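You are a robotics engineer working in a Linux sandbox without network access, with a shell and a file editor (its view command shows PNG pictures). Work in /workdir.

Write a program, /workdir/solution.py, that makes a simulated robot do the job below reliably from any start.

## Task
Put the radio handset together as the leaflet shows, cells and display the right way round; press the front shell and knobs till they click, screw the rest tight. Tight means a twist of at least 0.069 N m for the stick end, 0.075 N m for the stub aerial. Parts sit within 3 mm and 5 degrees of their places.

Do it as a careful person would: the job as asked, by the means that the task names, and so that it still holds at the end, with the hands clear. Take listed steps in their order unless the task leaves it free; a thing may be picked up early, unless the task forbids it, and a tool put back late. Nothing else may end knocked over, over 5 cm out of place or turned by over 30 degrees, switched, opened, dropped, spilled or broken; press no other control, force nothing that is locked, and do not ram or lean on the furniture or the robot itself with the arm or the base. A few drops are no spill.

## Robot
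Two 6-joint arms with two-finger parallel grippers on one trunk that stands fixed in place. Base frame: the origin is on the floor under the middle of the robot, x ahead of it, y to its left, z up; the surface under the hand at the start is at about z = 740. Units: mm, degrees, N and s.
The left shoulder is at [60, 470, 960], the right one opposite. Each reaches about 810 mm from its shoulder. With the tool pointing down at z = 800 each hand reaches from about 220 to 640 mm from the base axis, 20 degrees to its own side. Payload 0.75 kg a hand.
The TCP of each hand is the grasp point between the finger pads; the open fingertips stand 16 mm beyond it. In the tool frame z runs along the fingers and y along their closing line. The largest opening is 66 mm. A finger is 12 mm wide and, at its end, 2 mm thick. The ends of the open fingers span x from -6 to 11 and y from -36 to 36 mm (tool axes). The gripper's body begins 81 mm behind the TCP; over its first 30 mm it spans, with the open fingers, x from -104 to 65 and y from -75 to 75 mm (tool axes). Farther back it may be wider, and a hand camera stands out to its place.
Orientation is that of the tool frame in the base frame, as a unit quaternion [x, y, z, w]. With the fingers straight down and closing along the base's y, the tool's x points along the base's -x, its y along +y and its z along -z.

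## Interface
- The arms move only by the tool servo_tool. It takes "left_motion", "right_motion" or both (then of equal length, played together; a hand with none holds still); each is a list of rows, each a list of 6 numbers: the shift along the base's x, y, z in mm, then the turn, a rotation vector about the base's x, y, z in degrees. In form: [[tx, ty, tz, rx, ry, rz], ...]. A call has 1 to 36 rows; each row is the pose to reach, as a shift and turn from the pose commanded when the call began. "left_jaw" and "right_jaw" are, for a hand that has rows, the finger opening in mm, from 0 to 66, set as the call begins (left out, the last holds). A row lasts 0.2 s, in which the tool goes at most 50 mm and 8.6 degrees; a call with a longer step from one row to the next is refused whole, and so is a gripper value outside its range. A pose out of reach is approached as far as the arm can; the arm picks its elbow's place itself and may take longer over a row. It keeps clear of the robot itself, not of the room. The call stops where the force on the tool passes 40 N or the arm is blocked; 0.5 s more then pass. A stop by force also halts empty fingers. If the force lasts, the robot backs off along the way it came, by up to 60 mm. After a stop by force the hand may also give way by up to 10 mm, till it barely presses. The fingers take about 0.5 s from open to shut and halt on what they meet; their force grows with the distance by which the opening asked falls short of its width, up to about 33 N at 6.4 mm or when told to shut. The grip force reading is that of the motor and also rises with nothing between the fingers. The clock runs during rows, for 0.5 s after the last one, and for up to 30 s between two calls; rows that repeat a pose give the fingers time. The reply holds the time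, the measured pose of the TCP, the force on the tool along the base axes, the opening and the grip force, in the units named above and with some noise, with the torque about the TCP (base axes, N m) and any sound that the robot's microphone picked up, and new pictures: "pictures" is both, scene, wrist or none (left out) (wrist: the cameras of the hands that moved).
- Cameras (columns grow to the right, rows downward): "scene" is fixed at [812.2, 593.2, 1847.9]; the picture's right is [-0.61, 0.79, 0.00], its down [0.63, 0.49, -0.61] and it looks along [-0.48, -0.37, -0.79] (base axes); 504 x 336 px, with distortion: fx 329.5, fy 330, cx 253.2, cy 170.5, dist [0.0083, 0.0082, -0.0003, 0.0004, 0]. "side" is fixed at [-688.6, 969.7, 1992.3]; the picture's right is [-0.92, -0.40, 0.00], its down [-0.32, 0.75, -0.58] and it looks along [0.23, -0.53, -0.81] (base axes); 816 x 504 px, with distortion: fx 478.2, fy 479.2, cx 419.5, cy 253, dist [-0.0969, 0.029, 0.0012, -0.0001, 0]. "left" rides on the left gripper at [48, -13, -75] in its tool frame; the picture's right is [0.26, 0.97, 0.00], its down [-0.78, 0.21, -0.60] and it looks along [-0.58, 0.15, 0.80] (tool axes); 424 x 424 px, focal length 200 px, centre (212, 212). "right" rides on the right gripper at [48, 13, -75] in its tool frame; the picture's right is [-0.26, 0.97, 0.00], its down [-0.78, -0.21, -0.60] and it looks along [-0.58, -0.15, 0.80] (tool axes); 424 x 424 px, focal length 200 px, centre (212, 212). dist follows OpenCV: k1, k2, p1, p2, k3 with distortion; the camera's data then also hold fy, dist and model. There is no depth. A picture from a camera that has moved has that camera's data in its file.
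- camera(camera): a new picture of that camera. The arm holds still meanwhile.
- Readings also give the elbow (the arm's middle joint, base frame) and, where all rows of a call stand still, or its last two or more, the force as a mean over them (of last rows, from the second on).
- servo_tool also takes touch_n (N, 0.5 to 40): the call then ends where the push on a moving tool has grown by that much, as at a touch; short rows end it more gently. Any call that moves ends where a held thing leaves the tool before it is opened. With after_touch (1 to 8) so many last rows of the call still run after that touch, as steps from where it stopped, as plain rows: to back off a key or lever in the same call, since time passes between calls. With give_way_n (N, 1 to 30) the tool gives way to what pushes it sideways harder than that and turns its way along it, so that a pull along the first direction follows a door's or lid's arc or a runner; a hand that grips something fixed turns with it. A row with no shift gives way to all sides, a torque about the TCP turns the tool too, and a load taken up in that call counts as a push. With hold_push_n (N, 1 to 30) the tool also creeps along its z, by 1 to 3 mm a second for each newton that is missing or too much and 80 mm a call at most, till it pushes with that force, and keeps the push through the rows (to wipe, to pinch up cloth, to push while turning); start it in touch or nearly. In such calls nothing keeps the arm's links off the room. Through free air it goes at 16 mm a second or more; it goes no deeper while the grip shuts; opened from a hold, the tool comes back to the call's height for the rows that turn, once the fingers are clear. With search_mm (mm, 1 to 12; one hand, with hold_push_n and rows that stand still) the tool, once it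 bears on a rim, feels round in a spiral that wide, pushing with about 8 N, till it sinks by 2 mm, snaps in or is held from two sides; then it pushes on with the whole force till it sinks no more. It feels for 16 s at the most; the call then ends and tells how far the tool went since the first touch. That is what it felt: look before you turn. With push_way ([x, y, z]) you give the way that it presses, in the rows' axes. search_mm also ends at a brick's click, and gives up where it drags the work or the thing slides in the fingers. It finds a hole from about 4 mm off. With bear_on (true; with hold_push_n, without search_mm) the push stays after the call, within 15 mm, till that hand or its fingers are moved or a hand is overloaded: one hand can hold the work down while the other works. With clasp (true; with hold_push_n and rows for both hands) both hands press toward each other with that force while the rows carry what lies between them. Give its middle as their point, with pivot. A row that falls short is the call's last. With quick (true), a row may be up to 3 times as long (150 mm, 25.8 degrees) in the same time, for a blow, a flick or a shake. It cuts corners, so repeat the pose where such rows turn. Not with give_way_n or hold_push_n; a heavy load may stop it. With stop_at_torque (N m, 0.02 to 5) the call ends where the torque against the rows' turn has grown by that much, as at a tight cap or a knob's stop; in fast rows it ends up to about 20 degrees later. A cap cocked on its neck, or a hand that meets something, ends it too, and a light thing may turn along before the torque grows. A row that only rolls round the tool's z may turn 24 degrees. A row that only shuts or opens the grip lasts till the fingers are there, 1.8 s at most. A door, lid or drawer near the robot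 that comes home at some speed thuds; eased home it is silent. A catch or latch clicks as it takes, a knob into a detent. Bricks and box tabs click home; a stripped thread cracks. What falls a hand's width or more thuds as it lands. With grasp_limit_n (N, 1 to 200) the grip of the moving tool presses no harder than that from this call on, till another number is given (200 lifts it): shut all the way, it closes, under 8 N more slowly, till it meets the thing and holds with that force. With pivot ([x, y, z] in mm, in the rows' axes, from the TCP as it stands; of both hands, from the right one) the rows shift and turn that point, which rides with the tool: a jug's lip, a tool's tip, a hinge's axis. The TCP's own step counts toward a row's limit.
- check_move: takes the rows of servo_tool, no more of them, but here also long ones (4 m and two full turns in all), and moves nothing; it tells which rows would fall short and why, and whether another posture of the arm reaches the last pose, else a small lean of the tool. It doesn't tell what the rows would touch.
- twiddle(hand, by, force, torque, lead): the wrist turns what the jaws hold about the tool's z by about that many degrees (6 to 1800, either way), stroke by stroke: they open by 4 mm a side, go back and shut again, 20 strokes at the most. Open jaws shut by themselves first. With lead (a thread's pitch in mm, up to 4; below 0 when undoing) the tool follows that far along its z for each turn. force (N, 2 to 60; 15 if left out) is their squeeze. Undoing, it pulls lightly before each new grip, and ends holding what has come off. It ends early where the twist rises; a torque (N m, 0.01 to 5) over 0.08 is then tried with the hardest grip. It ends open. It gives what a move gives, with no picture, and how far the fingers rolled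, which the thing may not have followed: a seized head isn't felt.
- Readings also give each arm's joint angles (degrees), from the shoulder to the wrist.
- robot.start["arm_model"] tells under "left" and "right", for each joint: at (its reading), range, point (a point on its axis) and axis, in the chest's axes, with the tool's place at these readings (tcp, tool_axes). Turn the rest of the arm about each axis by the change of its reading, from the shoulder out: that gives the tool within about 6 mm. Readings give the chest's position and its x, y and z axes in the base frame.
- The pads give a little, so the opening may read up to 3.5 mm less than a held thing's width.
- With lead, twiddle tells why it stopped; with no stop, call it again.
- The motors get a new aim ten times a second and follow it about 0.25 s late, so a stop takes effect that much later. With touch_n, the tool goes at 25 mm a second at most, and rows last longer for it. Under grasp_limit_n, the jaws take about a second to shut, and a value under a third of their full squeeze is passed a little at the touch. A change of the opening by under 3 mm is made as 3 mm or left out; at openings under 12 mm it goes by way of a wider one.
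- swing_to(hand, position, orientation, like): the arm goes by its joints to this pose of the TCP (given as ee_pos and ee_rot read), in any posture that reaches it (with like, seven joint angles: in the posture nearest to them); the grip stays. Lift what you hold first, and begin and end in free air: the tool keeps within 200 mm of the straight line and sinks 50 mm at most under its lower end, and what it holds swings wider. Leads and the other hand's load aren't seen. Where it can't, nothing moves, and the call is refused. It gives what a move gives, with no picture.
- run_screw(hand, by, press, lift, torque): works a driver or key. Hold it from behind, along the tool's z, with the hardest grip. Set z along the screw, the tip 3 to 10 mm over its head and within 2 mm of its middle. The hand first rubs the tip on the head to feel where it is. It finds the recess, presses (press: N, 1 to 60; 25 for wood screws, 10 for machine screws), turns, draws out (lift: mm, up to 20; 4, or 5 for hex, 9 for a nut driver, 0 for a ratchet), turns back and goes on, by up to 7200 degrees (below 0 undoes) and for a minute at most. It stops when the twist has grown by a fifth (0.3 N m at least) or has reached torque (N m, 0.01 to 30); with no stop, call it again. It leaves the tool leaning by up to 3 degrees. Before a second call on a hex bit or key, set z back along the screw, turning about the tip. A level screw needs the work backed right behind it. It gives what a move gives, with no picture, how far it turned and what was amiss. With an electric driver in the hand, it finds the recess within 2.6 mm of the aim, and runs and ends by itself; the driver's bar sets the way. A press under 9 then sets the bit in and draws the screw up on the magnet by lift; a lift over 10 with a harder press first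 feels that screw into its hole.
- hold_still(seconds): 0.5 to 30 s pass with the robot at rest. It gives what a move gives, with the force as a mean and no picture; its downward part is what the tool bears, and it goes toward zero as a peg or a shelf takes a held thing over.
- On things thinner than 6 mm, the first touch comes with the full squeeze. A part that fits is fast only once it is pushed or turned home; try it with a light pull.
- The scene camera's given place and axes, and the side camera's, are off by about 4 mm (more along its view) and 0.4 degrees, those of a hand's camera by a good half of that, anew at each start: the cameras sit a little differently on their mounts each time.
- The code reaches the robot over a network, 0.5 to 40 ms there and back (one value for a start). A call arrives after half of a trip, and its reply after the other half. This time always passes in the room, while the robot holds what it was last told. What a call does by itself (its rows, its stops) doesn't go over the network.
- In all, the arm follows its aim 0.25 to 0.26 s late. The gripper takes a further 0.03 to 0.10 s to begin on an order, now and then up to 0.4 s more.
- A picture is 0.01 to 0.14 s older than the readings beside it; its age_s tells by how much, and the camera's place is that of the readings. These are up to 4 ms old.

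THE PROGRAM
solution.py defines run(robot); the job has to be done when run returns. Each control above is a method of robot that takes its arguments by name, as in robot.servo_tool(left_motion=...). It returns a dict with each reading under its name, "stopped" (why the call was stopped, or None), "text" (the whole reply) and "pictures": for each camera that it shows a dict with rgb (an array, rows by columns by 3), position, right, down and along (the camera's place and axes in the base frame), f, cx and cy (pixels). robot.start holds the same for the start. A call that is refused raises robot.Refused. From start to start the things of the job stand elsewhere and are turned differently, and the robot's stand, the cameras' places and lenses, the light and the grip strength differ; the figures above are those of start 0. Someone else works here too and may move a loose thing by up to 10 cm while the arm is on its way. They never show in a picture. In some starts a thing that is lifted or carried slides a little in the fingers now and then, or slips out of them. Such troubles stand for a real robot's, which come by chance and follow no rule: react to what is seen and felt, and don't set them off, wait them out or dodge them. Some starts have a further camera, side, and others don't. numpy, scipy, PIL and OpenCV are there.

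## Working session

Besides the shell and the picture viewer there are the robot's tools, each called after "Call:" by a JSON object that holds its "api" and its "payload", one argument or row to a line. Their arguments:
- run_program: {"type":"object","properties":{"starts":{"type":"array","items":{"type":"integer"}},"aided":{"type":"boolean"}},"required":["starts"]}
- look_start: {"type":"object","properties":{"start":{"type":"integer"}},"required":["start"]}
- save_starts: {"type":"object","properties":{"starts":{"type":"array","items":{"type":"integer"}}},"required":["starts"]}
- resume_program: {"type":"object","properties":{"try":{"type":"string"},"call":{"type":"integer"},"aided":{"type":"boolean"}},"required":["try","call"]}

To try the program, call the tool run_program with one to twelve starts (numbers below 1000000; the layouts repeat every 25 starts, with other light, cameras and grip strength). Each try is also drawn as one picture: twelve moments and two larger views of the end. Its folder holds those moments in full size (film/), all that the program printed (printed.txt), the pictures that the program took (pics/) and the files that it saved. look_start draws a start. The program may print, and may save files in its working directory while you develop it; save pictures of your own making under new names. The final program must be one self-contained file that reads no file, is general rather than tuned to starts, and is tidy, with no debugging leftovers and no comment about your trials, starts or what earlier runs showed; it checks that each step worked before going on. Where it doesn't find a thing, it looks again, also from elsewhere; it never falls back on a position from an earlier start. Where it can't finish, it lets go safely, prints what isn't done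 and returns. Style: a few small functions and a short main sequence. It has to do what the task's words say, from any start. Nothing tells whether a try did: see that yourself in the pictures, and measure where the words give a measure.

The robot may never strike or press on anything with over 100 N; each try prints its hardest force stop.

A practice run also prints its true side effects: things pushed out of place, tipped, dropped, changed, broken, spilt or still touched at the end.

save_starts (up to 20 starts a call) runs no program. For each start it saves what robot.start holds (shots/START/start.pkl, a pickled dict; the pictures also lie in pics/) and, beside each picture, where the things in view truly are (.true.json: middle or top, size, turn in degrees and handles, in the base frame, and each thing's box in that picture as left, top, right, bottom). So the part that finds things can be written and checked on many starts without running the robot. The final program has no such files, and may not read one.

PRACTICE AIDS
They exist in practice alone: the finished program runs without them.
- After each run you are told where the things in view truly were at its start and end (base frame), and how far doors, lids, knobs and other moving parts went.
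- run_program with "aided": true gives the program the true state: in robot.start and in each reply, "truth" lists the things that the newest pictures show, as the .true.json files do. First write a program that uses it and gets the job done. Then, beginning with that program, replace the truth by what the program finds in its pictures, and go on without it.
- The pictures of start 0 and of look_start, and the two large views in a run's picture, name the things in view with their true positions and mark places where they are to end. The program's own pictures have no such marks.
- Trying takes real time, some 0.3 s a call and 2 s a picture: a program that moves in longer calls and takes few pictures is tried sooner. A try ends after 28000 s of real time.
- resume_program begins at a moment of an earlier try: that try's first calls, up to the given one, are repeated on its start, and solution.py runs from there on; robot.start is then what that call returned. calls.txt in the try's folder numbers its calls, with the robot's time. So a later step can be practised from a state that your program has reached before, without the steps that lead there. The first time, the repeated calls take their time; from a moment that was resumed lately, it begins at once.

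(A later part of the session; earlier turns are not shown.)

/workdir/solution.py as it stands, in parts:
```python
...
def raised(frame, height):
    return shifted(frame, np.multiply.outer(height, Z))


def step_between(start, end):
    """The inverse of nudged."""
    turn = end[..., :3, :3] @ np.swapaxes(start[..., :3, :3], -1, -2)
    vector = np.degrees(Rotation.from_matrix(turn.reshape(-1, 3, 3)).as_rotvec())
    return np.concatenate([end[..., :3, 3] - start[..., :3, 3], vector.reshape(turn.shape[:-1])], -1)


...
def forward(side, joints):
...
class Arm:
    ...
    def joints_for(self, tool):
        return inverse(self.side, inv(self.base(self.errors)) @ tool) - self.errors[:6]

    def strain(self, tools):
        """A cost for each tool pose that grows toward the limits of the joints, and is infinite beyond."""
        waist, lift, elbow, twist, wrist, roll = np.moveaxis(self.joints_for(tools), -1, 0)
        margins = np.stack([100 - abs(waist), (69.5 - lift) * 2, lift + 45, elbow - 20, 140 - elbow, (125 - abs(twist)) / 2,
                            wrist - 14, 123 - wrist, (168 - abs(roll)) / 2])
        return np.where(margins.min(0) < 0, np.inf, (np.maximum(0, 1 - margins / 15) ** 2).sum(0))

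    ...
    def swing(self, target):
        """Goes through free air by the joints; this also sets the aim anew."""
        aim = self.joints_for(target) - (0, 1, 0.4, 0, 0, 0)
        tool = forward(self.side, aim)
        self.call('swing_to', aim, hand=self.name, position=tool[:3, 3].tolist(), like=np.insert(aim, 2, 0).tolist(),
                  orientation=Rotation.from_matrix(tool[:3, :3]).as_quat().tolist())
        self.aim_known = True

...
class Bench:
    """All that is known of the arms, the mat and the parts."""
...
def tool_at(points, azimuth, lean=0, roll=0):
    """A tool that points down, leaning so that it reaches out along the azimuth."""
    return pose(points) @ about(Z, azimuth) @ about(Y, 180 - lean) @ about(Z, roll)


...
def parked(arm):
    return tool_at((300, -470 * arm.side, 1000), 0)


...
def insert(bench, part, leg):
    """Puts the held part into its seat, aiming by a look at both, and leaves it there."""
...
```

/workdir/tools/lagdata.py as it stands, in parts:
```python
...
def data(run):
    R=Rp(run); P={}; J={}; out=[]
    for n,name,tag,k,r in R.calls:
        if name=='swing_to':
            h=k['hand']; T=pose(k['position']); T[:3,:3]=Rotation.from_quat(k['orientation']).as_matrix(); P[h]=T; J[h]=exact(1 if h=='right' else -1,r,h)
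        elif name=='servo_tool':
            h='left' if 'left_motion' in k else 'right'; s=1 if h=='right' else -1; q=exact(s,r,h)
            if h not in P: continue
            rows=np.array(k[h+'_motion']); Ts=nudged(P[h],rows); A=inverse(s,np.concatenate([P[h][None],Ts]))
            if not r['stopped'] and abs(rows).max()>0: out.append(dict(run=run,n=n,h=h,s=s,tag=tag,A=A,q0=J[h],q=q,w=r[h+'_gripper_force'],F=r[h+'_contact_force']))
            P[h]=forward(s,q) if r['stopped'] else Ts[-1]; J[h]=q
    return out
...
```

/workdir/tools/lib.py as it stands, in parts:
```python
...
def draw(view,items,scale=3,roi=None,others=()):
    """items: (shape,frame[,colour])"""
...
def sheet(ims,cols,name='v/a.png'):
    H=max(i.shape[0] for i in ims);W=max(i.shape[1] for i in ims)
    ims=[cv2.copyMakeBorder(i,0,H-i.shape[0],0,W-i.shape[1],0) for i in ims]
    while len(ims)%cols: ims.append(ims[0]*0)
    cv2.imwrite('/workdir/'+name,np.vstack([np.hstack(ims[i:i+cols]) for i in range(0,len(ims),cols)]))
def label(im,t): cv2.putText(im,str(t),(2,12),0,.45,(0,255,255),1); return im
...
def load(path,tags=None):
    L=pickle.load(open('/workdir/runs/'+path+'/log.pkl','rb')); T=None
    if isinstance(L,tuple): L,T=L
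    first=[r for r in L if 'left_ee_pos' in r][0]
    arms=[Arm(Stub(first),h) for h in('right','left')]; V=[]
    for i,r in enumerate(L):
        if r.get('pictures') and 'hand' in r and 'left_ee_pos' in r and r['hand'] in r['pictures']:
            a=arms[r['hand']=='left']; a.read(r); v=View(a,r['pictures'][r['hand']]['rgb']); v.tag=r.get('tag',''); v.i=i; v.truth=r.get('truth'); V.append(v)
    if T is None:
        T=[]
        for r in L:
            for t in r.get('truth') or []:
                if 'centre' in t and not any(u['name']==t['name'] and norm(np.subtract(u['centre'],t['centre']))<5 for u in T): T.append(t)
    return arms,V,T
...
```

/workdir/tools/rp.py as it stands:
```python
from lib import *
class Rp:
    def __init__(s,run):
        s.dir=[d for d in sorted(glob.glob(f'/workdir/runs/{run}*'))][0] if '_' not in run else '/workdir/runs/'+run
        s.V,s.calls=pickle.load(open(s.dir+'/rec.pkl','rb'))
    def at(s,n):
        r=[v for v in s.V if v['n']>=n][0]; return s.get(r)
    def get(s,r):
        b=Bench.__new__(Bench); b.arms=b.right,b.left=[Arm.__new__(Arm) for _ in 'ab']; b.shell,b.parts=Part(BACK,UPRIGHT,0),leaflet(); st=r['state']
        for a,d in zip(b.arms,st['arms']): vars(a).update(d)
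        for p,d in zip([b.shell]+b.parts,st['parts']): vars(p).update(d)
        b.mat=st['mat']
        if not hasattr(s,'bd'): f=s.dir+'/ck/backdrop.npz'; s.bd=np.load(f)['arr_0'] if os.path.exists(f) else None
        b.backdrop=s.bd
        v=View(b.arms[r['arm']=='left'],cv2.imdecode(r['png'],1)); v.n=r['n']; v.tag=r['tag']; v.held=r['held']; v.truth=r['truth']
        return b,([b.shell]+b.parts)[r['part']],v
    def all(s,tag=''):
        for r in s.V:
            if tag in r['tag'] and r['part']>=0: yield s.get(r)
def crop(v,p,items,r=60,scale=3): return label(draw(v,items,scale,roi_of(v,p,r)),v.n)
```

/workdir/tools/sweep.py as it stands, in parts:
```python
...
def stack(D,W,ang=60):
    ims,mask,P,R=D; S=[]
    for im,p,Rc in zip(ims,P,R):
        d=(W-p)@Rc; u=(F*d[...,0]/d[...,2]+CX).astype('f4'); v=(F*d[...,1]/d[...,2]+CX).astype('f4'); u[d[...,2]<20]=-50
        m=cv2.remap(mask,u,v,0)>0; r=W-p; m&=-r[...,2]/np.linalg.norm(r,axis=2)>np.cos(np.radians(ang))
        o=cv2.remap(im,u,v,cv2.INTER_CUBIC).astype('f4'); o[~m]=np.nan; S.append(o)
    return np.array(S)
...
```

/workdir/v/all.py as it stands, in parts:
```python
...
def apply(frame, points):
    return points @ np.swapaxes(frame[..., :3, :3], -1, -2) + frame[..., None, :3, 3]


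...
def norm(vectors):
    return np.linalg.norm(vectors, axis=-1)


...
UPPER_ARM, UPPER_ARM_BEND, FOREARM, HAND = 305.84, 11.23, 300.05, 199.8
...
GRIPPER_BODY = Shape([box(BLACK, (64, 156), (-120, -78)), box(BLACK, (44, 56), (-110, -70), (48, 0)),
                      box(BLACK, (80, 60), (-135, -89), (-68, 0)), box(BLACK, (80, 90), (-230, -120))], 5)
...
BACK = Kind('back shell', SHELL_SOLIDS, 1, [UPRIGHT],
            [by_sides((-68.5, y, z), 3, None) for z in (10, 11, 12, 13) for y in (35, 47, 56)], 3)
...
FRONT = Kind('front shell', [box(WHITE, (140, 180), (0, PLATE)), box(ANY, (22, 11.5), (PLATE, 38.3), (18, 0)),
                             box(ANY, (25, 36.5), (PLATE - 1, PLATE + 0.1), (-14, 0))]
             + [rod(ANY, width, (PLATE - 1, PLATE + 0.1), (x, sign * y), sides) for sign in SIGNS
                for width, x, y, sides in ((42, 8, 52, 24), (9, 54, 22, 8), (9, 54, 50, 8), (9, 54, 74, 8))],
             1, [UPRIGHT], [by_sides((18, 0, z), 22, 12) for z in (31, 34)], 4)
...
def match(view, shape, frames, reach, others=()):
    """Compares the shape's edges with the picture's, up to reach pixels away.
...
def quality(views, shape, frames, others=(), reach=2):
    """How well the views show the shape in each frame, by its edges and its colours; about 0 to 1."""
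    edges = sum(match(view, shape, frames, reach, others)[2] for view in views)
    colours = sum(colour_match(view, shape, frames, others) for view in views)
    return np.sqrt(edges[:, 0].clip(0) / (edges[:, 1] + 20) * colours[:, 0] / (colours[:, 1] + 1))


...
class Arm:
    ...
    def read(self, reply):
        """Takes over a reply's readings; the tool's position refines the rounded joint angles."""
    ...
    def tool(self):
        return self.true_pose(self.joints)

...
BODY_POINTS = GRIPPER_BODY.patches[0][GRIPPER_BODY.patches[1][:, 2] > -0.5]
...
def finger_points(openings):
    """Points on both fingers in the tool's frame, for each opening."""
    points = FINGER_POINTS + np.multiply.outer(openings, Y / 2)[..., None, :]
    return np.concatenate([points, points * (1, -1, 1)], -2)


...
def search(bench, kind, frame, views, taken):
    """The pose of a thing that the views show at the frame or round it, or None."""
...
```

View /workdir/v/a.png

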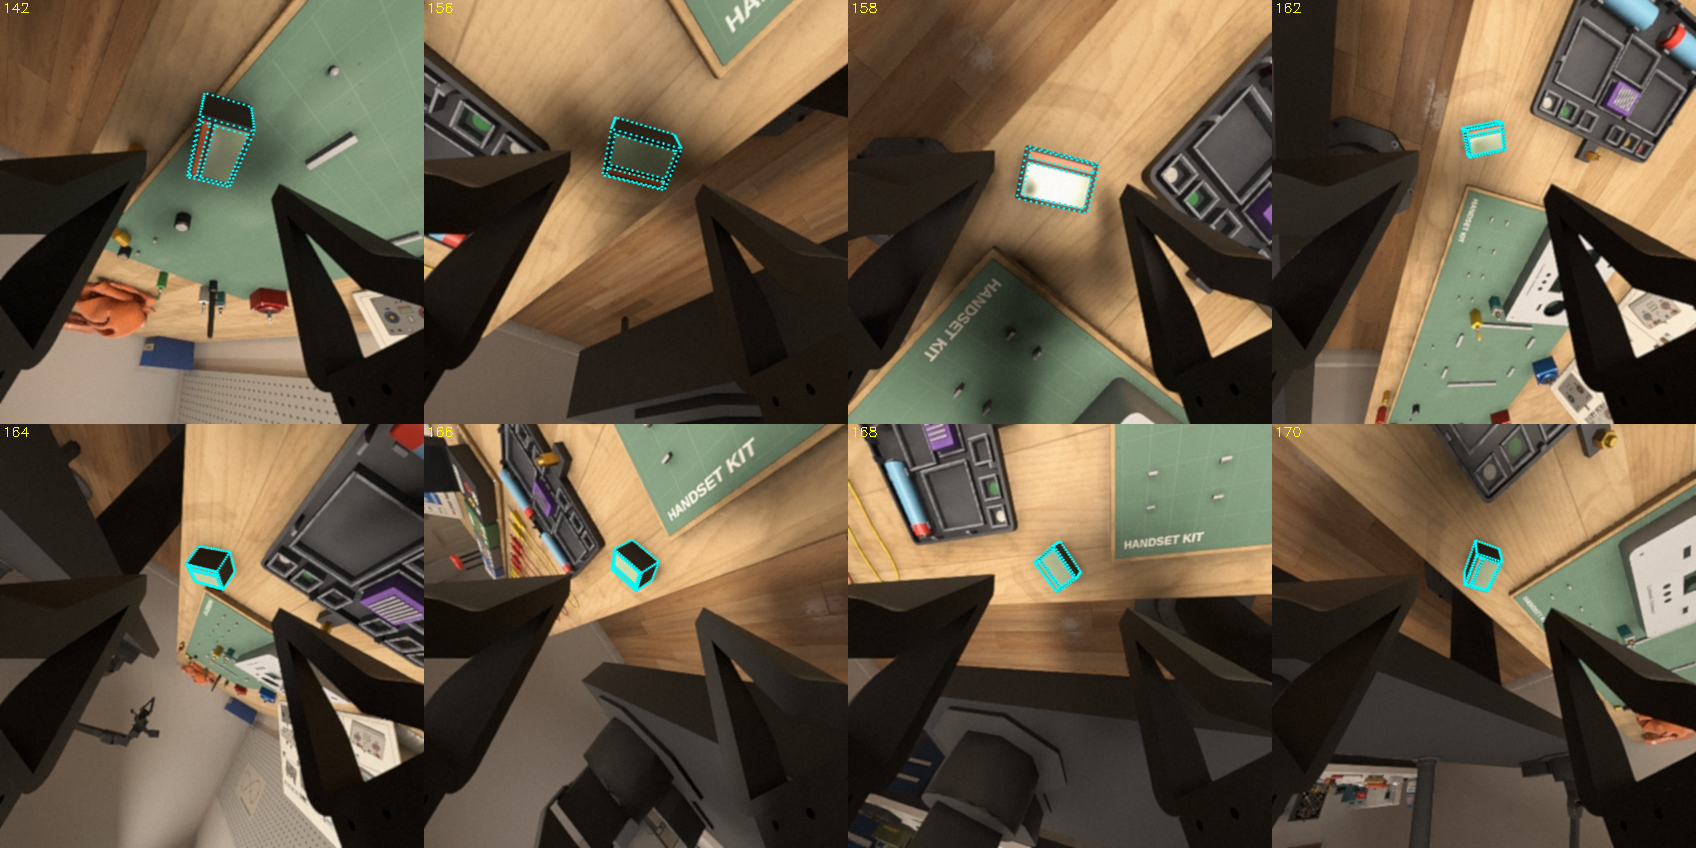

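```bash
cd /workdir && cat > tools/t11.py <<'E'
from rp import *
import re,collections
R=Rp('030_start202')
for c in R.calls:
    if 257<=c[0]<=269 and c[1]!='camera':
        rows=np.array(c[3].get('left_motion',c[3].get('right_motion'))); print(c[0],c[1],c[2],c[4].get('left_joint angles'),c[4].get('left_ee_pos'),rows[-1],len(rows), c[4]['time_s'])
for r in R.V:
    if 255<r['n']<272: a=r['state']['arms'][1]; print(r['n'],a['joints'],a['joints']-a['aim'])
C=collections.Counter()
for d in glob.glob('/workdir/runs/030*'):
    R=Rp(d.split('/')[-1])
    for c in R.calls:
        for l in c[4].get('text','').split('\n'):
            if not re.match(r'(left|right|time_s|chest|truth)',l): C[re.sub(r'[-\d.]+','#',l)[:260]]+=1
for k,v in C.most_common(25): print(v,k)
E
cd tools && python t11.py
```

```text
258 servo_tool recover/seek/look_around/travel [60.5, 18.6, 0.0, 98.6, 3.0, 47.7, -94.9] [285.1, 56.0, 895.4] [-146.44 -487.32   92.56  -54.17   -2.41  -86.64] 22 457.3
260 servo_tool recover/seek/look_around/travel [85.9, 56.8, 0.0, 46.6, -36.2, 95.1, -152.3] [214.6, -40.8, 852.7] [-80.86 -99.05 -57.52  64.58 -21.88 -81.87] 23 462.1
262 servo_tool recover/seek/look_around/travel [35.2, 59.8, 0.0, 46.0, 43.2, 96.7, -147.8] [403.2, 61.5, 844.6] [191.46 104.54 -11.52 -36.26  72.67  66.4 ] 24 467.4
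264 servo_tool recover/seek/look_around/travel [58.9, 42.4, 0.0, 77.8, -3.9, 73.4, -42.4] [308.4, 83.9, 796.6] [-94.31  17.   -30.03  59.86 -23.6   69.82] 22 472.4
265 servo_tool recover/seek/look_around/travel [81.9, 28.1, 0.0, 105.3, -50.5, 58.1, 61.1] [247.6, 78.1, 839.6] [-118.6   -11.92   20.65  -41.12  -42.65   53.64] 21 475.9
267 servo_tool recover/seek/look_around/travel [81.6, 61.1, 0.0, 38.6, -31.4, 106.9, 69.7] [232.4, -12.5, 851.0] [ -4.49 -86.21   7.51   0.73   0.3   44.13] 12 478.9
269 servo_tool move_on/approach/hover/travel [78.4, 69.6, 0.0, 20.1, -31.0, 117.3, 57.1] [252.7, -12.3, 857.6] [112.01  27.09 -18.23 -10.12  44.6  -40.9 ] 16 480.6
257 [  7.7   34.    99.71 -36.7   76.5  -42.1 ] [ 0.22  0.07  0.1   0.41 -0.14 -0.  ]
259 [ 60.52  18.6   98.6    3.01  47.7  -94.9 ] [-0.04  2.49  0.18 -0.09  0.32  0.09]
261 [  85.88   56.8    46.63  -36.2    95.13 -152.3 ] [-1.74 -2.04  4.02  2.8  -3.2   3.58]
263 [  35.21   59.82   46.02   43.2    96.71 -147.8 ] [-1.25  0.2   1.14  1.68 -0.93  2.67]
266 [ 81.93  28.09 105.31 -50.49  58.1   61.1 ] [ -9.27   4.75 -10.97  13.28  10.18 -30.15]
268 [ 81.56  61.12  38.6  -31.41 106.88  69.7 ] [ -8.55   7.88 -17.72   5.96  13.15 -21.55]
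270 [ 78.37  69.6   20.1  -31.01 117.29  57.1 ] [ 16.2   29.52 -54.18 -35.08  54.15  42.42]
1298 taken
276 stops so far: #, the hardest at # N
10 stopped in row # (left hand): the force on the tool passed its limit at # N (the readings are from after the stop); the commanded pose is now the measured one
5 heard: snap
3 stopped in row # (left hand): the torque grew by the amount asked; the commanded pose is now the measured one
1 stopped in row # (left hand): the held thing left the tool; the commanded pose is now the measured one
```

```bash
cd /workdir && cat > tools/t11.py <<'E'
from rp import *
R=Rp('030_start202'); out=[]
for n,cs in ((257,[258]),(259,[260]),(261,[262]),(263,[264,265])):
    r=[v for v in R.V if v['n']==n][0]; a=r['state']['arms'][1]
    out.append((a['aim'],[[c for c in R.calls if c[0]==k][0][3]['left_motion'] for k in cs]))
pickle.dump(out,open('/workdir/v/rows202.pkl','wb'))
E
cd tools && python t11.py; cd .. ; cat src/*.py > solution.py; cat >> solution.py <<'E'

import pickle
def run(robot):
    b=Bench(robot); a=b.left; L=open('log.txt','w')
    b.right.swing(parked(b.right))
    for aim,rows in pickle.load(open('/workdir/v/rows202.pkl','rb')):
        t=forward(-1,aim); t=raised(t,60)
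        try:
            robot.swing_to(hand='left',position=t[:3,3].tolist(),like=np.insert(aim,2,0).tolist(),orientation=Rotation.from_matrix(t[:3,:3]).as_quat().tolist())
            robot.servo_tool(left_motion=[[0,0,-30,0,0,0],[0,0,-60,0,0,0]])
            r=robot.check_move(left_motion=rows[0]); print({k:v for k,v in r.items()},file=L)
            robot.servo_tool(left_motion=[[0,0,30,0,0,0],[0,0,60,0,0,0]])
        except robot.Refused as e: print('REF',e,file=L)
    rng=np.random.default_rng(0); out=[]
    for arm in (b.left,b.right):
        b.left.swing(parked(b.left)); b.right.swing(parked(b.right))
        n=0
        while n<500:
            p=np.array([rng.uniform(170,480),-arm.side*rng.uniform(-150,600),rng.uniform(760,950)])
            t=tool_at(p,rng.uniform(0,360),rng.uniform(0,66),rng.uniform(0,360))
            if not np.isfinite(arm.strain(t)): continue
            n+=1
            path=np.linspace(arm.aim,arm.joints_for(t),37)[1:]
            rows=step_between(forward(arm.side,arm.aim),forward(arm.side,path))
            try: r=robot.check_move(**{arm.name+'_motion':rows.tolist()})
            except robot.Refused as e: r=dict(text='REF '+str(e))
            out.append((arm.side,path,r))
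    pickle.dump(out,open('cm.pkl','wb'))
E
```

```text
(no output)
```

Call:
{"api": "run_program", "payload": {
  "starts": [202],
  "aided": true
}}

```text
start 202: the program ran to its end; ended at 33 s after 1021 calls; force stops 0; side effects: none; picture: runs/031_start202/film.png
truly, at the start (base frame, mm): handset cell middle [383.0, 492.0, 749.0], turned -31.0 degrees; handset cell middle [316.0, 293.0, 763.0], turned -126.0 degrees; radio module middle [316.0, -56.0, 763.0], turned -101.0 degrees; display unit middle [534.0, -277.0, 754.0], turned 161.0 degrees; toggle switch middle [334.0, 142.0, 778.0], turned 81.0 degrees; toggle switch middle [282.0, 6.0, 764.0], turned 135.0 degrees; toggle switch middle [419.0, -75.0, 778.0], turned -21.0 degrees; toggle switch middle [496.0, -149.0, 778.0], turned 176.0 degrees; potentiometer middle [427.0, 208.0, 774.0], turned 94.0 degrees; stick gimbal middle [551.0, -130.0, 779.0], turned 52.0 degrees; potentiometer middle [391.0, -294.0, 760.0], turned 147.0 degrees; stick gimbal middle [603.0, 54.0, 779.0], turned 85.0 degrees; trim knob middle [382.0, -207.0, 761.0], turned -115.0 degrees; stick end middle [293.0, 51.0, 749.0], turned 166.0 degrees; trim knob middle [382.0, -267.0, 748.0], turned -13.0 degrees; stick end middle [369.0, 346.0, 761.0], turned 20.0 degrees
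truly, at the end (base frame, mm): handset cell middle [383.0, 492.0, 749.0], turned -31.0 degrees; handset cell middle [316.0, 293.0, 763.0], turned -126.0 degrees; radio module middle [316.0, -56.0, 763.0], turned -101.0 degrees; display unit middle [534.0, -277.0, 754.0], turned 161.0 degrees; toggle switch middle [334.0, 142.0, 778.0], turned 81.0 degrees; toggle switch middle [282.0, 6.0, 764.0], turned 135.0 degrees; toggle switch middle [496.0, -149.0, 778.0], turned 176.0 degrees; potentiometer middle [427.0, 208.0, 774.0], turned 94.0 degrees; stick gimbal middle [551.0, -130.0, 779.0], turned 52.0 degrees; potentiometer middle [391.0, -294.0, 760.0], turned 147.0 degrees; stick gimbal middle [603.0, 54.0, 779.0], turned 85.0 degrees; trim knob middle [382.0, -207.0, 761.0], turned -115.0 degrees; trim knob middle [382.0, -267.0, 748.0], turned -13.0 degrees; stick end middle [369.0, 346.0, 761.0], turned 20.0 degrees; handset front shell middle [537.0, 335.0, 773.0], turned 103.0 degrees; stub aerial middle [495.0, -210.0, 794.0], turned -90.0 degrees
```

```bash
cd /workdir && cut -c1-700 runs/031_start202/log.txt; cat > tools/t11.py <<'E'
from rp import *
import re,collections
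O=pickle.load(open('/workdir/runs/031_start202/cm.pkl','rb'))
C=collections.Counter(re.sub(r'[-\d.]+','#',o[2]['text'])[:200] for o in O)
for k,v in C.most_common(12): print(v,repr(k))
E
cd tools && python t11.py
```

```text
{'stopped': None, 'text': 'every row is in reach', 'every row is in reach': '', 'truth': [{'name': 'handset cell', 'centre': [383.0, 492.0, 749.0], 'size': [65.0, 18.0, 18.0], 'yaw': -31.0, 'tilt': 172, 'foot_top_z': [739.0, 759.0]}, {'name': 'handset cell', 'centre': [316.0, 293.0, 763.0], 'size': [65.0, 18.0, 18.0], 'yaw': -126.0, 'tilt': 0, 'foot_top_z': [754.0, 772.0]}, {'name': 'radio module', 'centre': [316.0, -56.0, 763.0], 'size': [32.0, 24.0, 19.0], 'yaw': -101.0, 'tilt': 0, 'foot_top_z': [754.0, 773.0]}, {'name': 'display unit', 'centre': [534.0, -277.0, 754.0], 'size': [40.0, 28.0, 27.0], 'yaw': 161.0, 'tilt': 90, 'foot_top_z': [740.0, 768.0]}, {'name': 'toggle switch', 'centre': 
{'stopped': None, 'text': "left hand would fall short: row 21, 22, 23 (row 21: the arm would meet the robot's body; short by 9.0 mm and 5.0 degrees; no clear posture reaches the last pose from here; it does with the tool turned by [-23.0, 13.0, -14.0] degrees about the base axes)", 'left hand would fall short': "row 21, 22, 23 (row 21: the arm would meet the robot's body; short by 9.0 mm and 5.0 degrees; no clear posture reaches the last pose from here; it does with the tool turned by [-23.0, 13.0, -14.0] degrees about the base axes)", 'truth': [{'name': 'handset cell', 'centre': [383.0, 492.0, 749.0], 'size': [65.0, 18.0, 18.0], 'yaw': -31.0, 'tilt': 172, 'foot_top_z': [739.0, 759.0]}, {'na
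{'stopped': None, 'text': 'every row is in reach', 'every row is in reach': '', 'truth': [{'name': 'handset cell', 'centre': [383.0, 492.0, 749.0], 'size': [65.0, 18.0, 18.0], 'yaw': -31.0, 'tilt': 172, 'foot_top_z': [739.0, 759.0]}, {'name': 'handset cell', 'centre': [316.0, 293.0, 763.0], 'size': [65.0, 18.0, 18.0], 'yaw': -126.0, 'tilt': 0, 'foot_top_z': [754.0, 772.0]}, {'name': 'radio module', 'centre': [316.0, -56.0, 763.0], 'size': [32.0, 24.0, 19.0], 'yaw': -101.0, 'tilt': 0, 'foot_top_z': [754.0, 773.0]}, {'name': 'display unit', 'centre': [534.0, -277.0, 754.0], 'size': [40.0, 28.0, 27.0], 'yaw': 161.0, 'tilt': 90, 'foot_top_z': [740.0, 768.0]}, {'name': 'toggle switch', 'centre': 
{'stopped': None, 'text': 'every row is in reach', 'every row is in reach': '', 'truth': [{'name': 'handset cell', 'centre': [383.0, 492.0, 749.0], 'size': [65.0, 18.0, 18.0], 'yaw': -31.0, 'tilt': 172, 'foot_top_z': [739.0, 759.0]}, {'name': 'handset cell', 'centre': [316.0, 293.0, 763.0], 'size': [65.0, 18.0, 18.0], 'yaw': -126.0, 'tilt': 0, 'foot_top_z': [754.0, 772.0]}, {'name': 'radio module', 'centre': [316.0, -56.0, 763.0], 'size': [32.0, 24.0, 19.0], 'yaw': -101.0, 'tilt': 0, 'foot_top_z': [754.0, 773.0]}, {'name': 'display unit', 'centre': [534.0, -277.0, 754.0], 'size': [40.0, 28.0, 27.0], 'yaw': 161.0, 'tilt': 90, 'foot_top_z': [740.0, 768.0]}, {'name': 'toggle switch', 'centre': 
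834 'every row is in reach'
8 'left hand would fall short: row #, #, #, #, # (row #: joint # at its end (# is at the shoulder); short by # mm and # degrees; another posture of the arm reaches the last pose)'
8 'left hand would fall short: row #, #, #, # (row #: joint # at its end (# is at the shoulder); short by # mm and # degrees; another posture of the arm reaches the last pose)'
8 'right hand would fall short: row # (row #: joint # at its end (# is at the shoulder); short by # mm and # degrees; another posture of the arm reaches the last pose)'
7 'left hand would fall short: row # (row #: joint # at its end (# is at the shoulder); short by # mm and # degrees; another posture of the arm reaches the last pose)'
7 'left hand would fall short: row #, # (row #: joint # at its end (# is at the shoulder); short by # mm and # degrees; another posture of the arm reaches the last pose)'
7 'right hand would fall short: row #, #, #, # (row #: joint # at its end (# is at the shoulder); short by # mm and # degrees; another posture of the arm reaches the last pose)'
6 "left hand would fall short: row # (row #: the arm would meet the robot's body; short by # mm and # degrees; no clear posture reaches the last pose from here; it does with the tool turned by [#, #, #] "
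6 'left hand would fall short: row #, #, # (row #: joint # at its end (# is at the shoulder); short by # mm and # degrees; another posture of the arm reaches the last pose)'
6 'right hand would fall short: row #, #, #, #, # (row #: joint # at its end (# is at the shoulder); short by # mm and # degrees; another posture of the arm reaches the last pose)'
5 "left hand would fall short: row #, #, #, # (row #: the arm would meet the robot's body; short by # mm and # degrees; no clear posture reaches the last pose from here)"
5 "right hand would fall short: row #, #, #, # (row #: the arm would meet the robot's body; short by # mm and # degrees; no clear posture reaches the last pose from here)"
```

```bash
cd /workdir && cat > tools/t11.py <<'E'
from rp import *
import re,collections
O=pickle.load(open('/workdir/runs/031_start202/cm.pkl','rb'))
C=collections.Counter(); B=[];F=[]
for side,path,r in O:
    m=re.search(r'\(row (\d+): ([^;]*);',r['text'])
    if m:
        k=int(m.group(1))-1; why=m.group(2)[:24]; C[why]+=1
        if 'joint' in why and C[why]<4: print(side,why,path[k-1].round(),path[k].round())
        if 'body' in why: B.append((side,path[k])); F+=[(side,p) for p in path[max(0,k-3):k]]
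    else: F+=[(side,p) for p in path[-6::2]]
print(C, len(B),len(F))
def pts(side,j):
    t=forward(side,j); w=t[:3,3]-t[:3,2]*HAND; return t,w
for side,j in B[:30]:
    t,w=pts(side,j); print(side,j.round(),'tcp',t[:3,3].round(),'wrist',w.round(),'body xmin',apply(t,GRIPPER_BODY.corners)[:,0].min().round())
pickle.dump((B,F),open('/workdir/v/bf.pkl','wb'))
print(pickle.load(open(glob.glob('/workdir/shots/2/start.pkl')[0],'rb'))['arm_model']['left'])
E
cd tools && python t11.py
```

```text
-1 joint 6 at its end (1 is [  47.    0.  116.  -43.   53. -105.] [  49.    1.  116.  -44.   52. -109.]
-1 joint 6 at its end (1 is [-51. -16. 136.  22.  78. 117.] [-53. -16. 136.  22.  78. 121.]
-1 joint 6 at its end (1 is [-26.  20. 131.  45.  37. 113.] [-27.  21. 131.  47.  36. 116.]
-1 joint 2 at its end (1 is [  49.   53.   48.   31.   87. -131.] [  50.   55.   46.   32.   87. -135.]
-1 joint 2 at its end (1 is [  61.   51.   50.  -38.   96. -114.] [  63.   54.   48.  -40.   97. -117.]
-1 joint 2 at its end (1 is [ 66.  50.  75. -68.  70. -77.] [ 68.  52.  73. -70.  69. -79.]
-1 joint 2, 5, 6 at its end [  37.   56.   41.   23.  110. -139.] [  39.   58.   38.   24.  111. -144.]
1 joint 5 at its end (1 is [  46.   46.   44.   23.  119. -122.] [  48.   48.   42.   24.  120. -126.]
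Counter({'joint 6 at its end (1 is': 99, 'the arm would meet the r': 55, 'joint 2 at its end (1 is': 5, 'the arm is stretched': 3, "the arm can't take that ": 2, 'joint 2, 5, 6 at its end': 1, 'joint 5 at its end (1 is': 1}) 0 2502
{'at': [22.82, -8.85, 0.0, 113.63, -0.01, 75.68, 22.68], 'range': [[-175.0, 175.0], [-104.0, 70.0], [0.0, 0.0], [2.0, 178.0], [-175.0, 175.0], [-105.0, 126.0], [-175.0, 175.0]], 'point': [[60.0, 470.0, -48.0], [60.0, 470.0, 0.0], [60.0, 470.0, 0.0], [71.7, 465.1, 305.6], [249.9, 390.1, 254.6], [339.1, 352.6, 229.1], [338.3, 352.9, 124.3]], 'axis': [[0.0, 0.0, -1.0], [0.3878, 0.9217, 0.0], [0.0, 0.0, 0.0], [0.3878, 0.9217, 0.0], [-0.8912, 0.375, 0.2551], [0.3879, 0.9217, 0.0003], [0.0072, -0.0033, 1.0]], 'slides': [False, False, False, False, False, False, False], 'tcp': [337.7, 353.3, 29.3], 'tool_axes': [[-1.0, 0.0017, 0.0065], [0.0017, 1.0, 0.0033], [-0.0065, 0.0033, -1.0]]}
```

```bash
cd /workdir && sed -i "s/if 'body' in why/if 'meet' in why/; /pickle.load(open(glob/d; /if 'joint' in why/d" tools/t11.py && cd tools && python t11.py
```

```text
Counter({'joint 6 at its end (1 is': 99, 'the arm would meet the r': 55, 'joint 2 at its end (1 is': 5, 'the arm is stretched': 3, "the arm can't take that ": 2, 'joint 2, 5, 6 at its end': 1, 'joint 5 at its end (1 is': 1}) 55 2667
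-1 [ 65.  31. 107. -35.  69. -74.] tcp [301. 207. 807.] wrist [232. 101. 962.] body xmin 151.0
-1 [ 58.  18. 125.  32.  33.  14.] tcp [201. 136. 797.] wrist [235. 190. 987.] body xmin 139.0
-1 [ 77.  20. 120. -91.  16.  11.] tcp [218.  19. 846.] wrist [136. 128. 993.] body xmin 61.0
-1 [ 64.  19. 118.   1.  44. -89.] tcp [215. 149. 806.] wrist [ 217.  148. 1005.] body xmin 106.0
-1 [ 79.  34.  98. -37.  63.  56.] tcp [244.  87. 809.] wrist [146.  38. 976.] body xmin 79.0
-1 [71. 36. 87. -7. 62.  1.] tcp [231.  43. 806.] wrist [ 218.   21. 1004.] body xmin 139.0
-1 [ 49.  25. 114.  40.  73. 162.] tcp [171. 157. 843.] wrist [310. 186. 984.] body xmin 159.0
-1 [ 72.  35. 104. -60.  40.  -7.] tcp [311.  59. 784.] wrist [190.  73. 942.] body xmin 123.0
-1 [ 63.  34. 108. -36.  76. -77.] tcp [302. 243. 805.] wrist [241. 109. 940.] body xmin 155.0
-1 [ 57.  17. 116.  16.  58. 109.] tcp [204. 165. 835.] wrist [ 261.  165. 1027.] body xmin 146.0
-1 [ 45.  21. 127.  12.  56. 149.] tcp [211. 274. 783.] wrist [290. 243. 964.] body xmin 165.0
-1 [ 70.  33.  97.  -0.  50. -83.] tcp [215.  55. 788.] wrist [213.  56. 988.] body xmin 104.0
-1 [-62.  28. 131.  21.  66. -83.] tcp [196. 588. 778.] wrist [200. 734. 914.] body xmin 126.0
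-1 [ 53.  16. 137. 112.  31.  24.] tcp [218. 103. 827.] wrist [226. 249. 963.] body xmin 138.0
-1 [ 58.  36. 107.  -9.  90.  -7.] tcp [216. 277. 807.] wrist [271. 126. 926.] body xmin 158.0
-1 [-50.   5. 139.  13.  72. 125.] tcp [188. 556. 853.] wrist [ 229.  671. 1011.] body xmin 98.0
-1 [ 56.  31. 102.  31.  59. 102.] tcp [210.  88. 806.] wrist [297. 116. 983.] body xmin 168.0
-1 [ 39.  28. 124.  58.  65. -57.] tcp [187. 167. 815.] wrist [320. 260. 934.] body xmin 179.0
-1 [  62.   54.   58.   17.  114. -118.] tcp [206.  80. 844.] wrist [319. -22. 974.] body xmin 164.0
-1 [-20.   7. 139.  13.  85. 107.] tcp [182. 466. 879.] wrist [ 308.  560. 1002.] body xmin 154.0
-1 [73. 33. 88. -2. 71. 69.] tcp [190.  61. 831.] wrist [ 196.   20. 1026.] body xmin 120.0
-1 [  63.    8.  129.   -8.   41. -113.] tcp [219. 197. 830.] wrist [ 199.  197. 1028.] body xmin 97.0
-1 [ 68.  22. 136. -35.  70.  93.] tcp [222. 357. 818.] wrist [167. 209. 940.] body xmin 115.0
-1 [  73.   29.  139. -108.   49.   90.] tcp [297. 192. 785.] wrist [137. 221. 902.] body xmin 85.0
-1 [-27.  29. 135.  21.  76. 138.] tcp [199. 461. 808.] wrist [311. 596. 905.] body xmin 156.0
-1 [59. 54. 77. 62. 61. 63.] tcp [200. -58. 766.] wrist [322.  38. 892.] body xmin 182.0
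-1 [ 48.  34. 118.  81.  45. 128.] tcp [225.  76. 777.] wrist [298. 203. 913.] body xmin 154.0
-1 [62. 48. 71. 27. 80.  8.] tcp [200.  10. 805.] wrist [303.   4. 976.] body xmin 173.0
-1 [ 52.  22. 127. -16.  71.  -6.] tcp [223. 345. 809.] wrist [258. 217. 958.] body xmin 154.0
-1 [ 61.  14. 135. -25.  44. 112.] tcp [234. 276. 792.] wrist [198. 220. 981.] body xmin 136.0
```

```bash
cd /workdir && cat > tools/t11.py <<'E'
from rp import *
import re,collections
from scipy.optimize import differential_evolution
O=pickle.load(open('/workdir/runs/031_start202/cm.pkl','rb'))
B=[];F=[]
for side,path,r in O:
    j0=2*path[0]-path[1]; ang=norm(step_between(forward(side,j0),forward(side,path))[:,3:]); ok=np.maximum.accumulate(ang)<168
    m=re.search(r'\(row (\d+): ([^;]*);',r['text']); k=int(m.group(1))-1 if m else 36
    if m and 'meet' in m.group(2) and ok[k]: B.append((side,path[k]))
    F+=[(side,p) for p,o in list(zip(path,ok))[max(0,k-2):k] if o]
print(len(B),len(F))
def P(L,kind):
    out=[]
    for side,j in L:
        t=forward(side,j)
        p=np.vstack([GRIPPER_BODY.corners,finger_points(66)[::25]]) if kind=='mesh' else np.outer(np.linspace(-200,0,9),Z)
        out.append(apply(t,p)*(1,-side,1))
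    return np.array(out)
for kind in('mesh','axis'):
    PB,PF=P(B,kind),P(F,kind)
    def d(p,v):
        c,h,r1,r2=v
        t=norm(np.maximum(0,np.stack([p[...,0]-c,abs(p[...,1])-h],-1)))-r1
        q=norm(p[...,:2]-(60,470))-r2
        return np.minimum(t,q).min(-1)
    def cost(v): return np.maximum(0,d(PB,v)+0).sum()*5+np.maximum(0,-d(PF,v)).sum()
    r=differential_evolution(cost,[(0,200),(0,300),(0,200),(0,250)],seed=0,maxiter=60)
    print(kind,r.x,r.fun,np.sort(d(PB,r.x))[-8:],np.sort(d(PF,r.x))[:10],(d(PF,r.x)<0).sum())
    db=d(PB,r.x)
    for i in np.argsort(-db)[:5]: print(B[i][1].round(),forward(*B[i])[:3,3].round(),db[i].round())
E
cd tools && python t11.py
```

```text
50 1725
mesh [189.72 300.     0.   127.02] 396.1061106439746 [ 0.    0.    0.    0.    0.   11.57 17.41 25.96] [-24.7  -22.35 -20.65 -20.28 -11.8  -11.4   -5.83  -2.48  -1.5   -0.42] 10
[-62.  28. 131.  21.  66. -83.] [196. 588. 778.] 26.0
[  19.   21.  134.   27.   63. -142.] [ 208. -336.  798.] 17.0
[-33.  29. 131.  16.  78. -27.] [ 205. -500.  807.] 12.0
[ 77.  20. 120. -91.  16.  11.] [218.  19. 846.] 0.0
[ 79.  34.  98. -37.  63.  56.] [244.  87. 809.] 0.0
axis [200.   300.     0.   150.67] 2238.3107471022226 [20.68 25.15 29.23 30.2  32.17 34.19 36.54 40.55] [-25.26 -21.5   -3.6   -1.49  -0.11   0.     0.     0.     0.     0.  ] 5
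[ 63.  34. 108. -36.  76. -77.] [302. 243. 805.] 41.0
[  19.   21.  134.   27.   63. -142.] [ 208. -336.  798.] 37.0
[ 52.  22. 127. -16.  71.  -6.] [223. 345. 809.] 34.0
[ 65.  31. 107. -35.  69. -74.] [301. 207. 807.] 32.0
[ 71.  51.  67. -12. 104. -32.] [ 230. -105.  813.] 30.0
```

```bash
cd /workdir && python -c "
import cv2
a=cv2.imread('start0/pics/000_side.png'); b=cv2.imread('start0/pics/000_scene.png')
a=cv2.resize(a[100:420,200:640],None,fx=2,fy=2,interpolation=cv2.INTER_CUBIC); b=cv2.resize(b[:320,60:500],None,fx=2,fy=2,interpolation=cv2.INTER_CUBIC)
import numpy as np; cv2.imwrite('v/a.png',(255*(np.hstack([a,b])/255.)**.6).astype('uint8'))"
```

```text
(no output)
```

View /workdir/v/a.png

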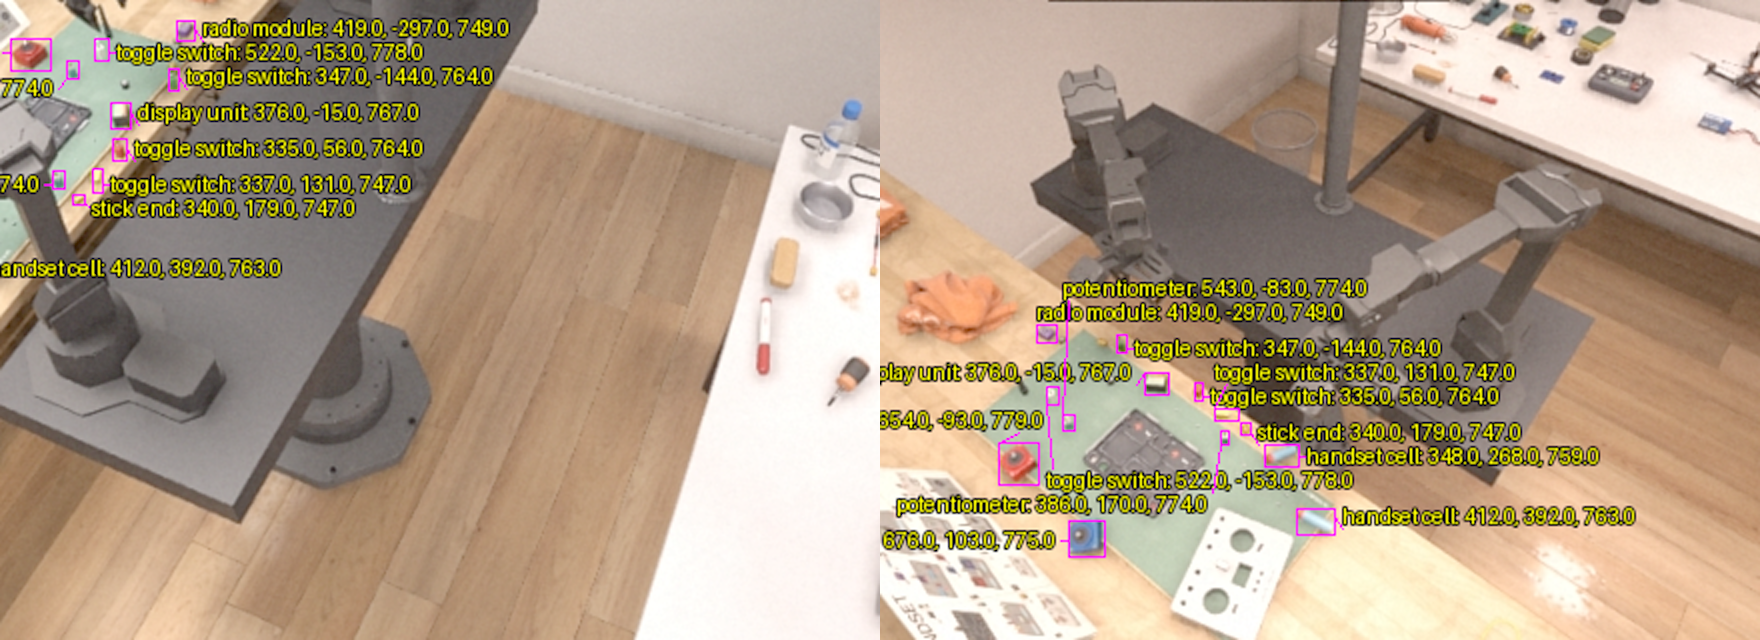

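```bash
cd /workdir && python - <<'E'
s=open('tools/t11.py').read()
s=s[:s.index("for kind in(")]+'''
PB,PF=P(B,'mesh'),P(F,'mesh')
def d(p,v):
    c,h=v; q=np.stack([p[...,0]-c,p[...,2]-h],-1); return q.max(-1).min(-1)
def cost(v): return np.maximum(0,d(PB,v)+0).sum()*3+np.maximum(0,-d(PF,v)).sum()
r=differential_evolution(cost,[(100,260),(760,960)],seed=0,maxiter=60)
print(r.x,r.fun,np.sort(d(PB,r.x)),np.sort(d(PF,r.x))[:20],(d(PF,r.x)<0).sum())
'''
s=s.replace("np.vstack([GRIPPER_BODY.corners,finger_points(66)[::25]])","np.vstack([BODY_POINTS,GRIPPER_BODY.corners,finger_points(66)[::3]])")
open('tools/t11.py','w').write(s)
E
cd tools; python t11.py
```

```text
50 1725
[179.26 832.62] 114.8346950216509 [-29.45 -25.74 -18.04 -15.43 -14.82 -13.56 -11.99 -11.93 -11.26 -10.58  -8.89  -8.61  -8.16  -7.52  -7.38  -7.29  -6.56  -5.79  -5.75  -5.72  -5.61  -5.44  -5.16  -4.77  -4.66  -4.62  -4.48  -4.23  -4.19  -4.18  -3.49
  -3.32  -3.27  -3.22  -3.18  -3.15  -2.28  -1.97  -1.73  -1.51  -1.32  -1.28  -1.25  -0.34   0.     0.     0.04   0.47   2.83   9.93] [-21.79 -14.02 -12.92  -8.84  -6.37  -3.87  -1.9   -1.54  -1.38  -0.82  -0.75  -0.34  -0.31  -0.18  -0.01   0.16   0.28   0.59   0.64   0.65] 15
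```

```bash
cd /workdir && awk '/== part 13/,/END/' runs/030_start204/log.txt | cut -c1-150 | grep -v "let_go\|'lift'\|straddle\|free_hands" | head -60;  cat > tools/t11.py <<'E'
from rp import *
ims=[]
for run,ns in (('030_start204',(594,596,627,635)),('030_start201',(537,545)),('030_start213',None)):
    R=Rp(run)
    if ns is None: ns=[v.n for b,p,v in R.all('insert') if p.kind is FRONT][:2]
    for n in ns:
        b,p,v=R.at(n); others=[(q.kind.shape,q.frame) for q in b.parts if q.seated]+([(p.kind.shape,v.tool@v.held)] if v.held is not None else [])
        print(n,v.tag,quality([v],BACK.shape,b.shell.frame[None],others))
        ims.append(label(draw(v,[(BACK.shape,b.shell.frame)],1,others=others),v.n))
sheet(ims,4)
E
cd tools; python t11.py
```

```text
[592] == part 13 front shell real 945s cpu 53s
[592]  plan left cost 0.5 final True w 12.0 open 22.0 tilt 0/0 from [539.3 333.6 753.9] tilt 0 to [446.7 542.7 752.6] tilt 0
[594] MISHAP move_on/approach/track it is not where it was
[594] == part 13 front shell real 949s cpu 54s
[596] MISHAP recover/seek_handset/track_handset the handset is not where it was
[606] SEEK
[617]   found [535.3 247.4 754.2] tilt 0 False truth err [-1.7  1.4  0.3] tilt 0 yaw -80.0
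[617] == part 13 front shell real 1011s cpu 71s
[617]  plan left cost 0.6 final True w 12.0 open 22.0 tilt 0/0 from [535.3 247.4 754.2] tilt 0 to [446.  542.8 753. ] tilt 0
[619]   track [535.8 247.8 754.3] tilt 0 moved [ 0.5  0.4  0.1  0.4 -0.1  0.3] q 1.04 truth err [-1.2  1.8  0.4] tilt 0 yaw -80.0
[627]   in hand moved [ 0.2  0.4  0.3 -0.3  0.   0.3]
[627] MISHAP move_on/insert/track_handset the handset is not where it was
[627] == part 13 front shell real 1029s cpu 72s
[635] MISHAP recover/seek_handset/track_handset the handset is not where it was
[645] SEEK
[656]   found [535.9 247.3 754.1] tilt 0 False truth err [-0.1  1.3  0.3] tilt 0 yaw -80.0
[656] == part 13 front shell real 1095s cpu 88s
[656]  plan left cost 0.6 final True w 22.0 open 32.0 tilt 0/0 from [535.9 247.3 754.1] tilt 0 to [446.3 542.8 752.6] tilt 0
[659]   track [535.3 247.8 754.3] tilt 0 moved [-0.6  0.5  0.2  0.   0.2  0. ] q 1.03 truth err [-0.6  1.8  0.5] tilt 0 yaw -80.0
[668]   in hand moved [ 0.   2.   0.8 -0.3 -0.2  0. ]
[668] MISHAP move_on/insert/track_handset the handset is not where it was
[668] == part 13 front shell real 1114s cpu 89s
[676] MISHAP recover/seek_handset/track_handset the handset is not where it was
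[686] SEEK
[697]   found [532.2 246.4 754. ] tilt 0 False truth err [-0.8  1.4  0.1] tilt 0 yaw -80.0
[697] == part 13 front shell real 1187s cpu 107s
[697]  plan left cost 1.4 final True w 12.0 open 22.0 tilt 0/0 from [532.2 246.4 754. ] tilt 0 to [446.2 542.7 753.1] tilt 0
[699]   track [532.5 247.  754.3] tilt 0 moved [ 0.3  0.7  0.3  0.2 -0.1  0.1] q 1.04 truth err [-0.5  2.   0.4] tilt 0 yaw -80.0
[708]   in hand moved [-0.1  0.2  0.8 -0.1 -0.  -0. ]
[708] MISHAP move_on/insert/track_handset the handset is not where it was
[708] == part 13 front shell real 1205s cpu 108s
[716] MISHAP recover/seek_handset/track_handset the handset is not where it was
[726] SEEK
[737]   found [533.3 245.9 754.1] tilt 0 False truth err [-0.7  1.9  0.3] tilt 0 yaw -80.0
[737] == part 13 front shell real 1279s cpu 127s
[737]  plan left cost 2.0 final True w 22.0 open 32.0 tilt 0/0 from [533.3 245.9 754.1] tilt 0 to [446.1 542.9 752.7] tilt 0
[740]   track [533.  246.  754.4] tilt 0 moved [-0.3  0.1  0.3 -0.   0.2  0. ] q 1.02 truth err [-0.9  2.1  0.5] tilt 0 yaw -80.0
[750]   in hand moved [-0.   2.2  0.7 -0.5 -0.  -0.1]
[750] MISHAP move_on/insert/track_handset the handset is not where it was
[750] == part 13 front shell real 1301s cpu 128s
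[758] MISHAP recover/seek_handset/track_handset the handset is not where it was
[768] SEEK
[779]   found [530.9 245.7 754. ] tilt 0 False truth err [-1.1  1.8  0.1] tilt 0 yaw -80.0
[779] == part 13 front shell real 1376s cpu 148s
[779]  plan left cost 2.5 final True w 12.0 open 22.0 tilt 0/0 from [530.9 245.7 754. ] tilt 0 to [446.1 542.6 753.1] tilt 0
[781]   track [530.9 246.3 754.4] tilt 0 moved [0.  0.6 0.4 0.2 0.  0.1] q 0.97 truth err [-1.1  2.3  0.5] tilt 0 yaw -80.0
[789]   in hand moved [-0.3  0.2  0.8 -0.  -0.3  0.3]
[789] MISHAP move_on/insert/track_handset the handset is not where it was
[789] == part 13 front shell real 1394s cpu 149s
[797] MISHAP recover/seek_handset/track_handset the handset is not where it was
[807] SEEK
[818]   found [530.1 246.5 754.1] tilt 0 False truth err [-0.9  1.5  0.3] tilt 0 yaw -80.0
[818] == part 13 front shell real 1494s cpu 172s
[818]  plan left cost 0.8 final True w 12.0 open 22.0 tilt 0/0 from [530.1 246.5 754.1] tilt 0 to [446.2 542.9 752.5] tilt 0
[820]   track [530.1 247.4 754.2] tilt 0 moved [-0.   0.9  0.1  0.3  0.   0.1] q 1.06 truth err [-0.9  2.3  0.4] tilt 0 yaw -80.0
[831]   in hand moved [-0.3  0.  -0.1  0.2  0.  -0. ]
[831] MISHAP move_on/insert/track_handset the handset is not where it was
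[831] == part 13 front shell real 1515s cpu 173s
[839] MISHAP recover/seek_handset/track_handset the handset is not where it was
[849] SEEK
594 move_on/approach [0.47]
596 recover/seek_handset/look_around [0.6]
627 move_on/insert [0.]
635 recover/seek_handset/look_around [0.58]
537 move_on/insert [0.]
545 recover/seek_handset/look_around [0.67]
527 move_on/insert [0.84]
540 move_on/insert/check_seat [0.89]
```

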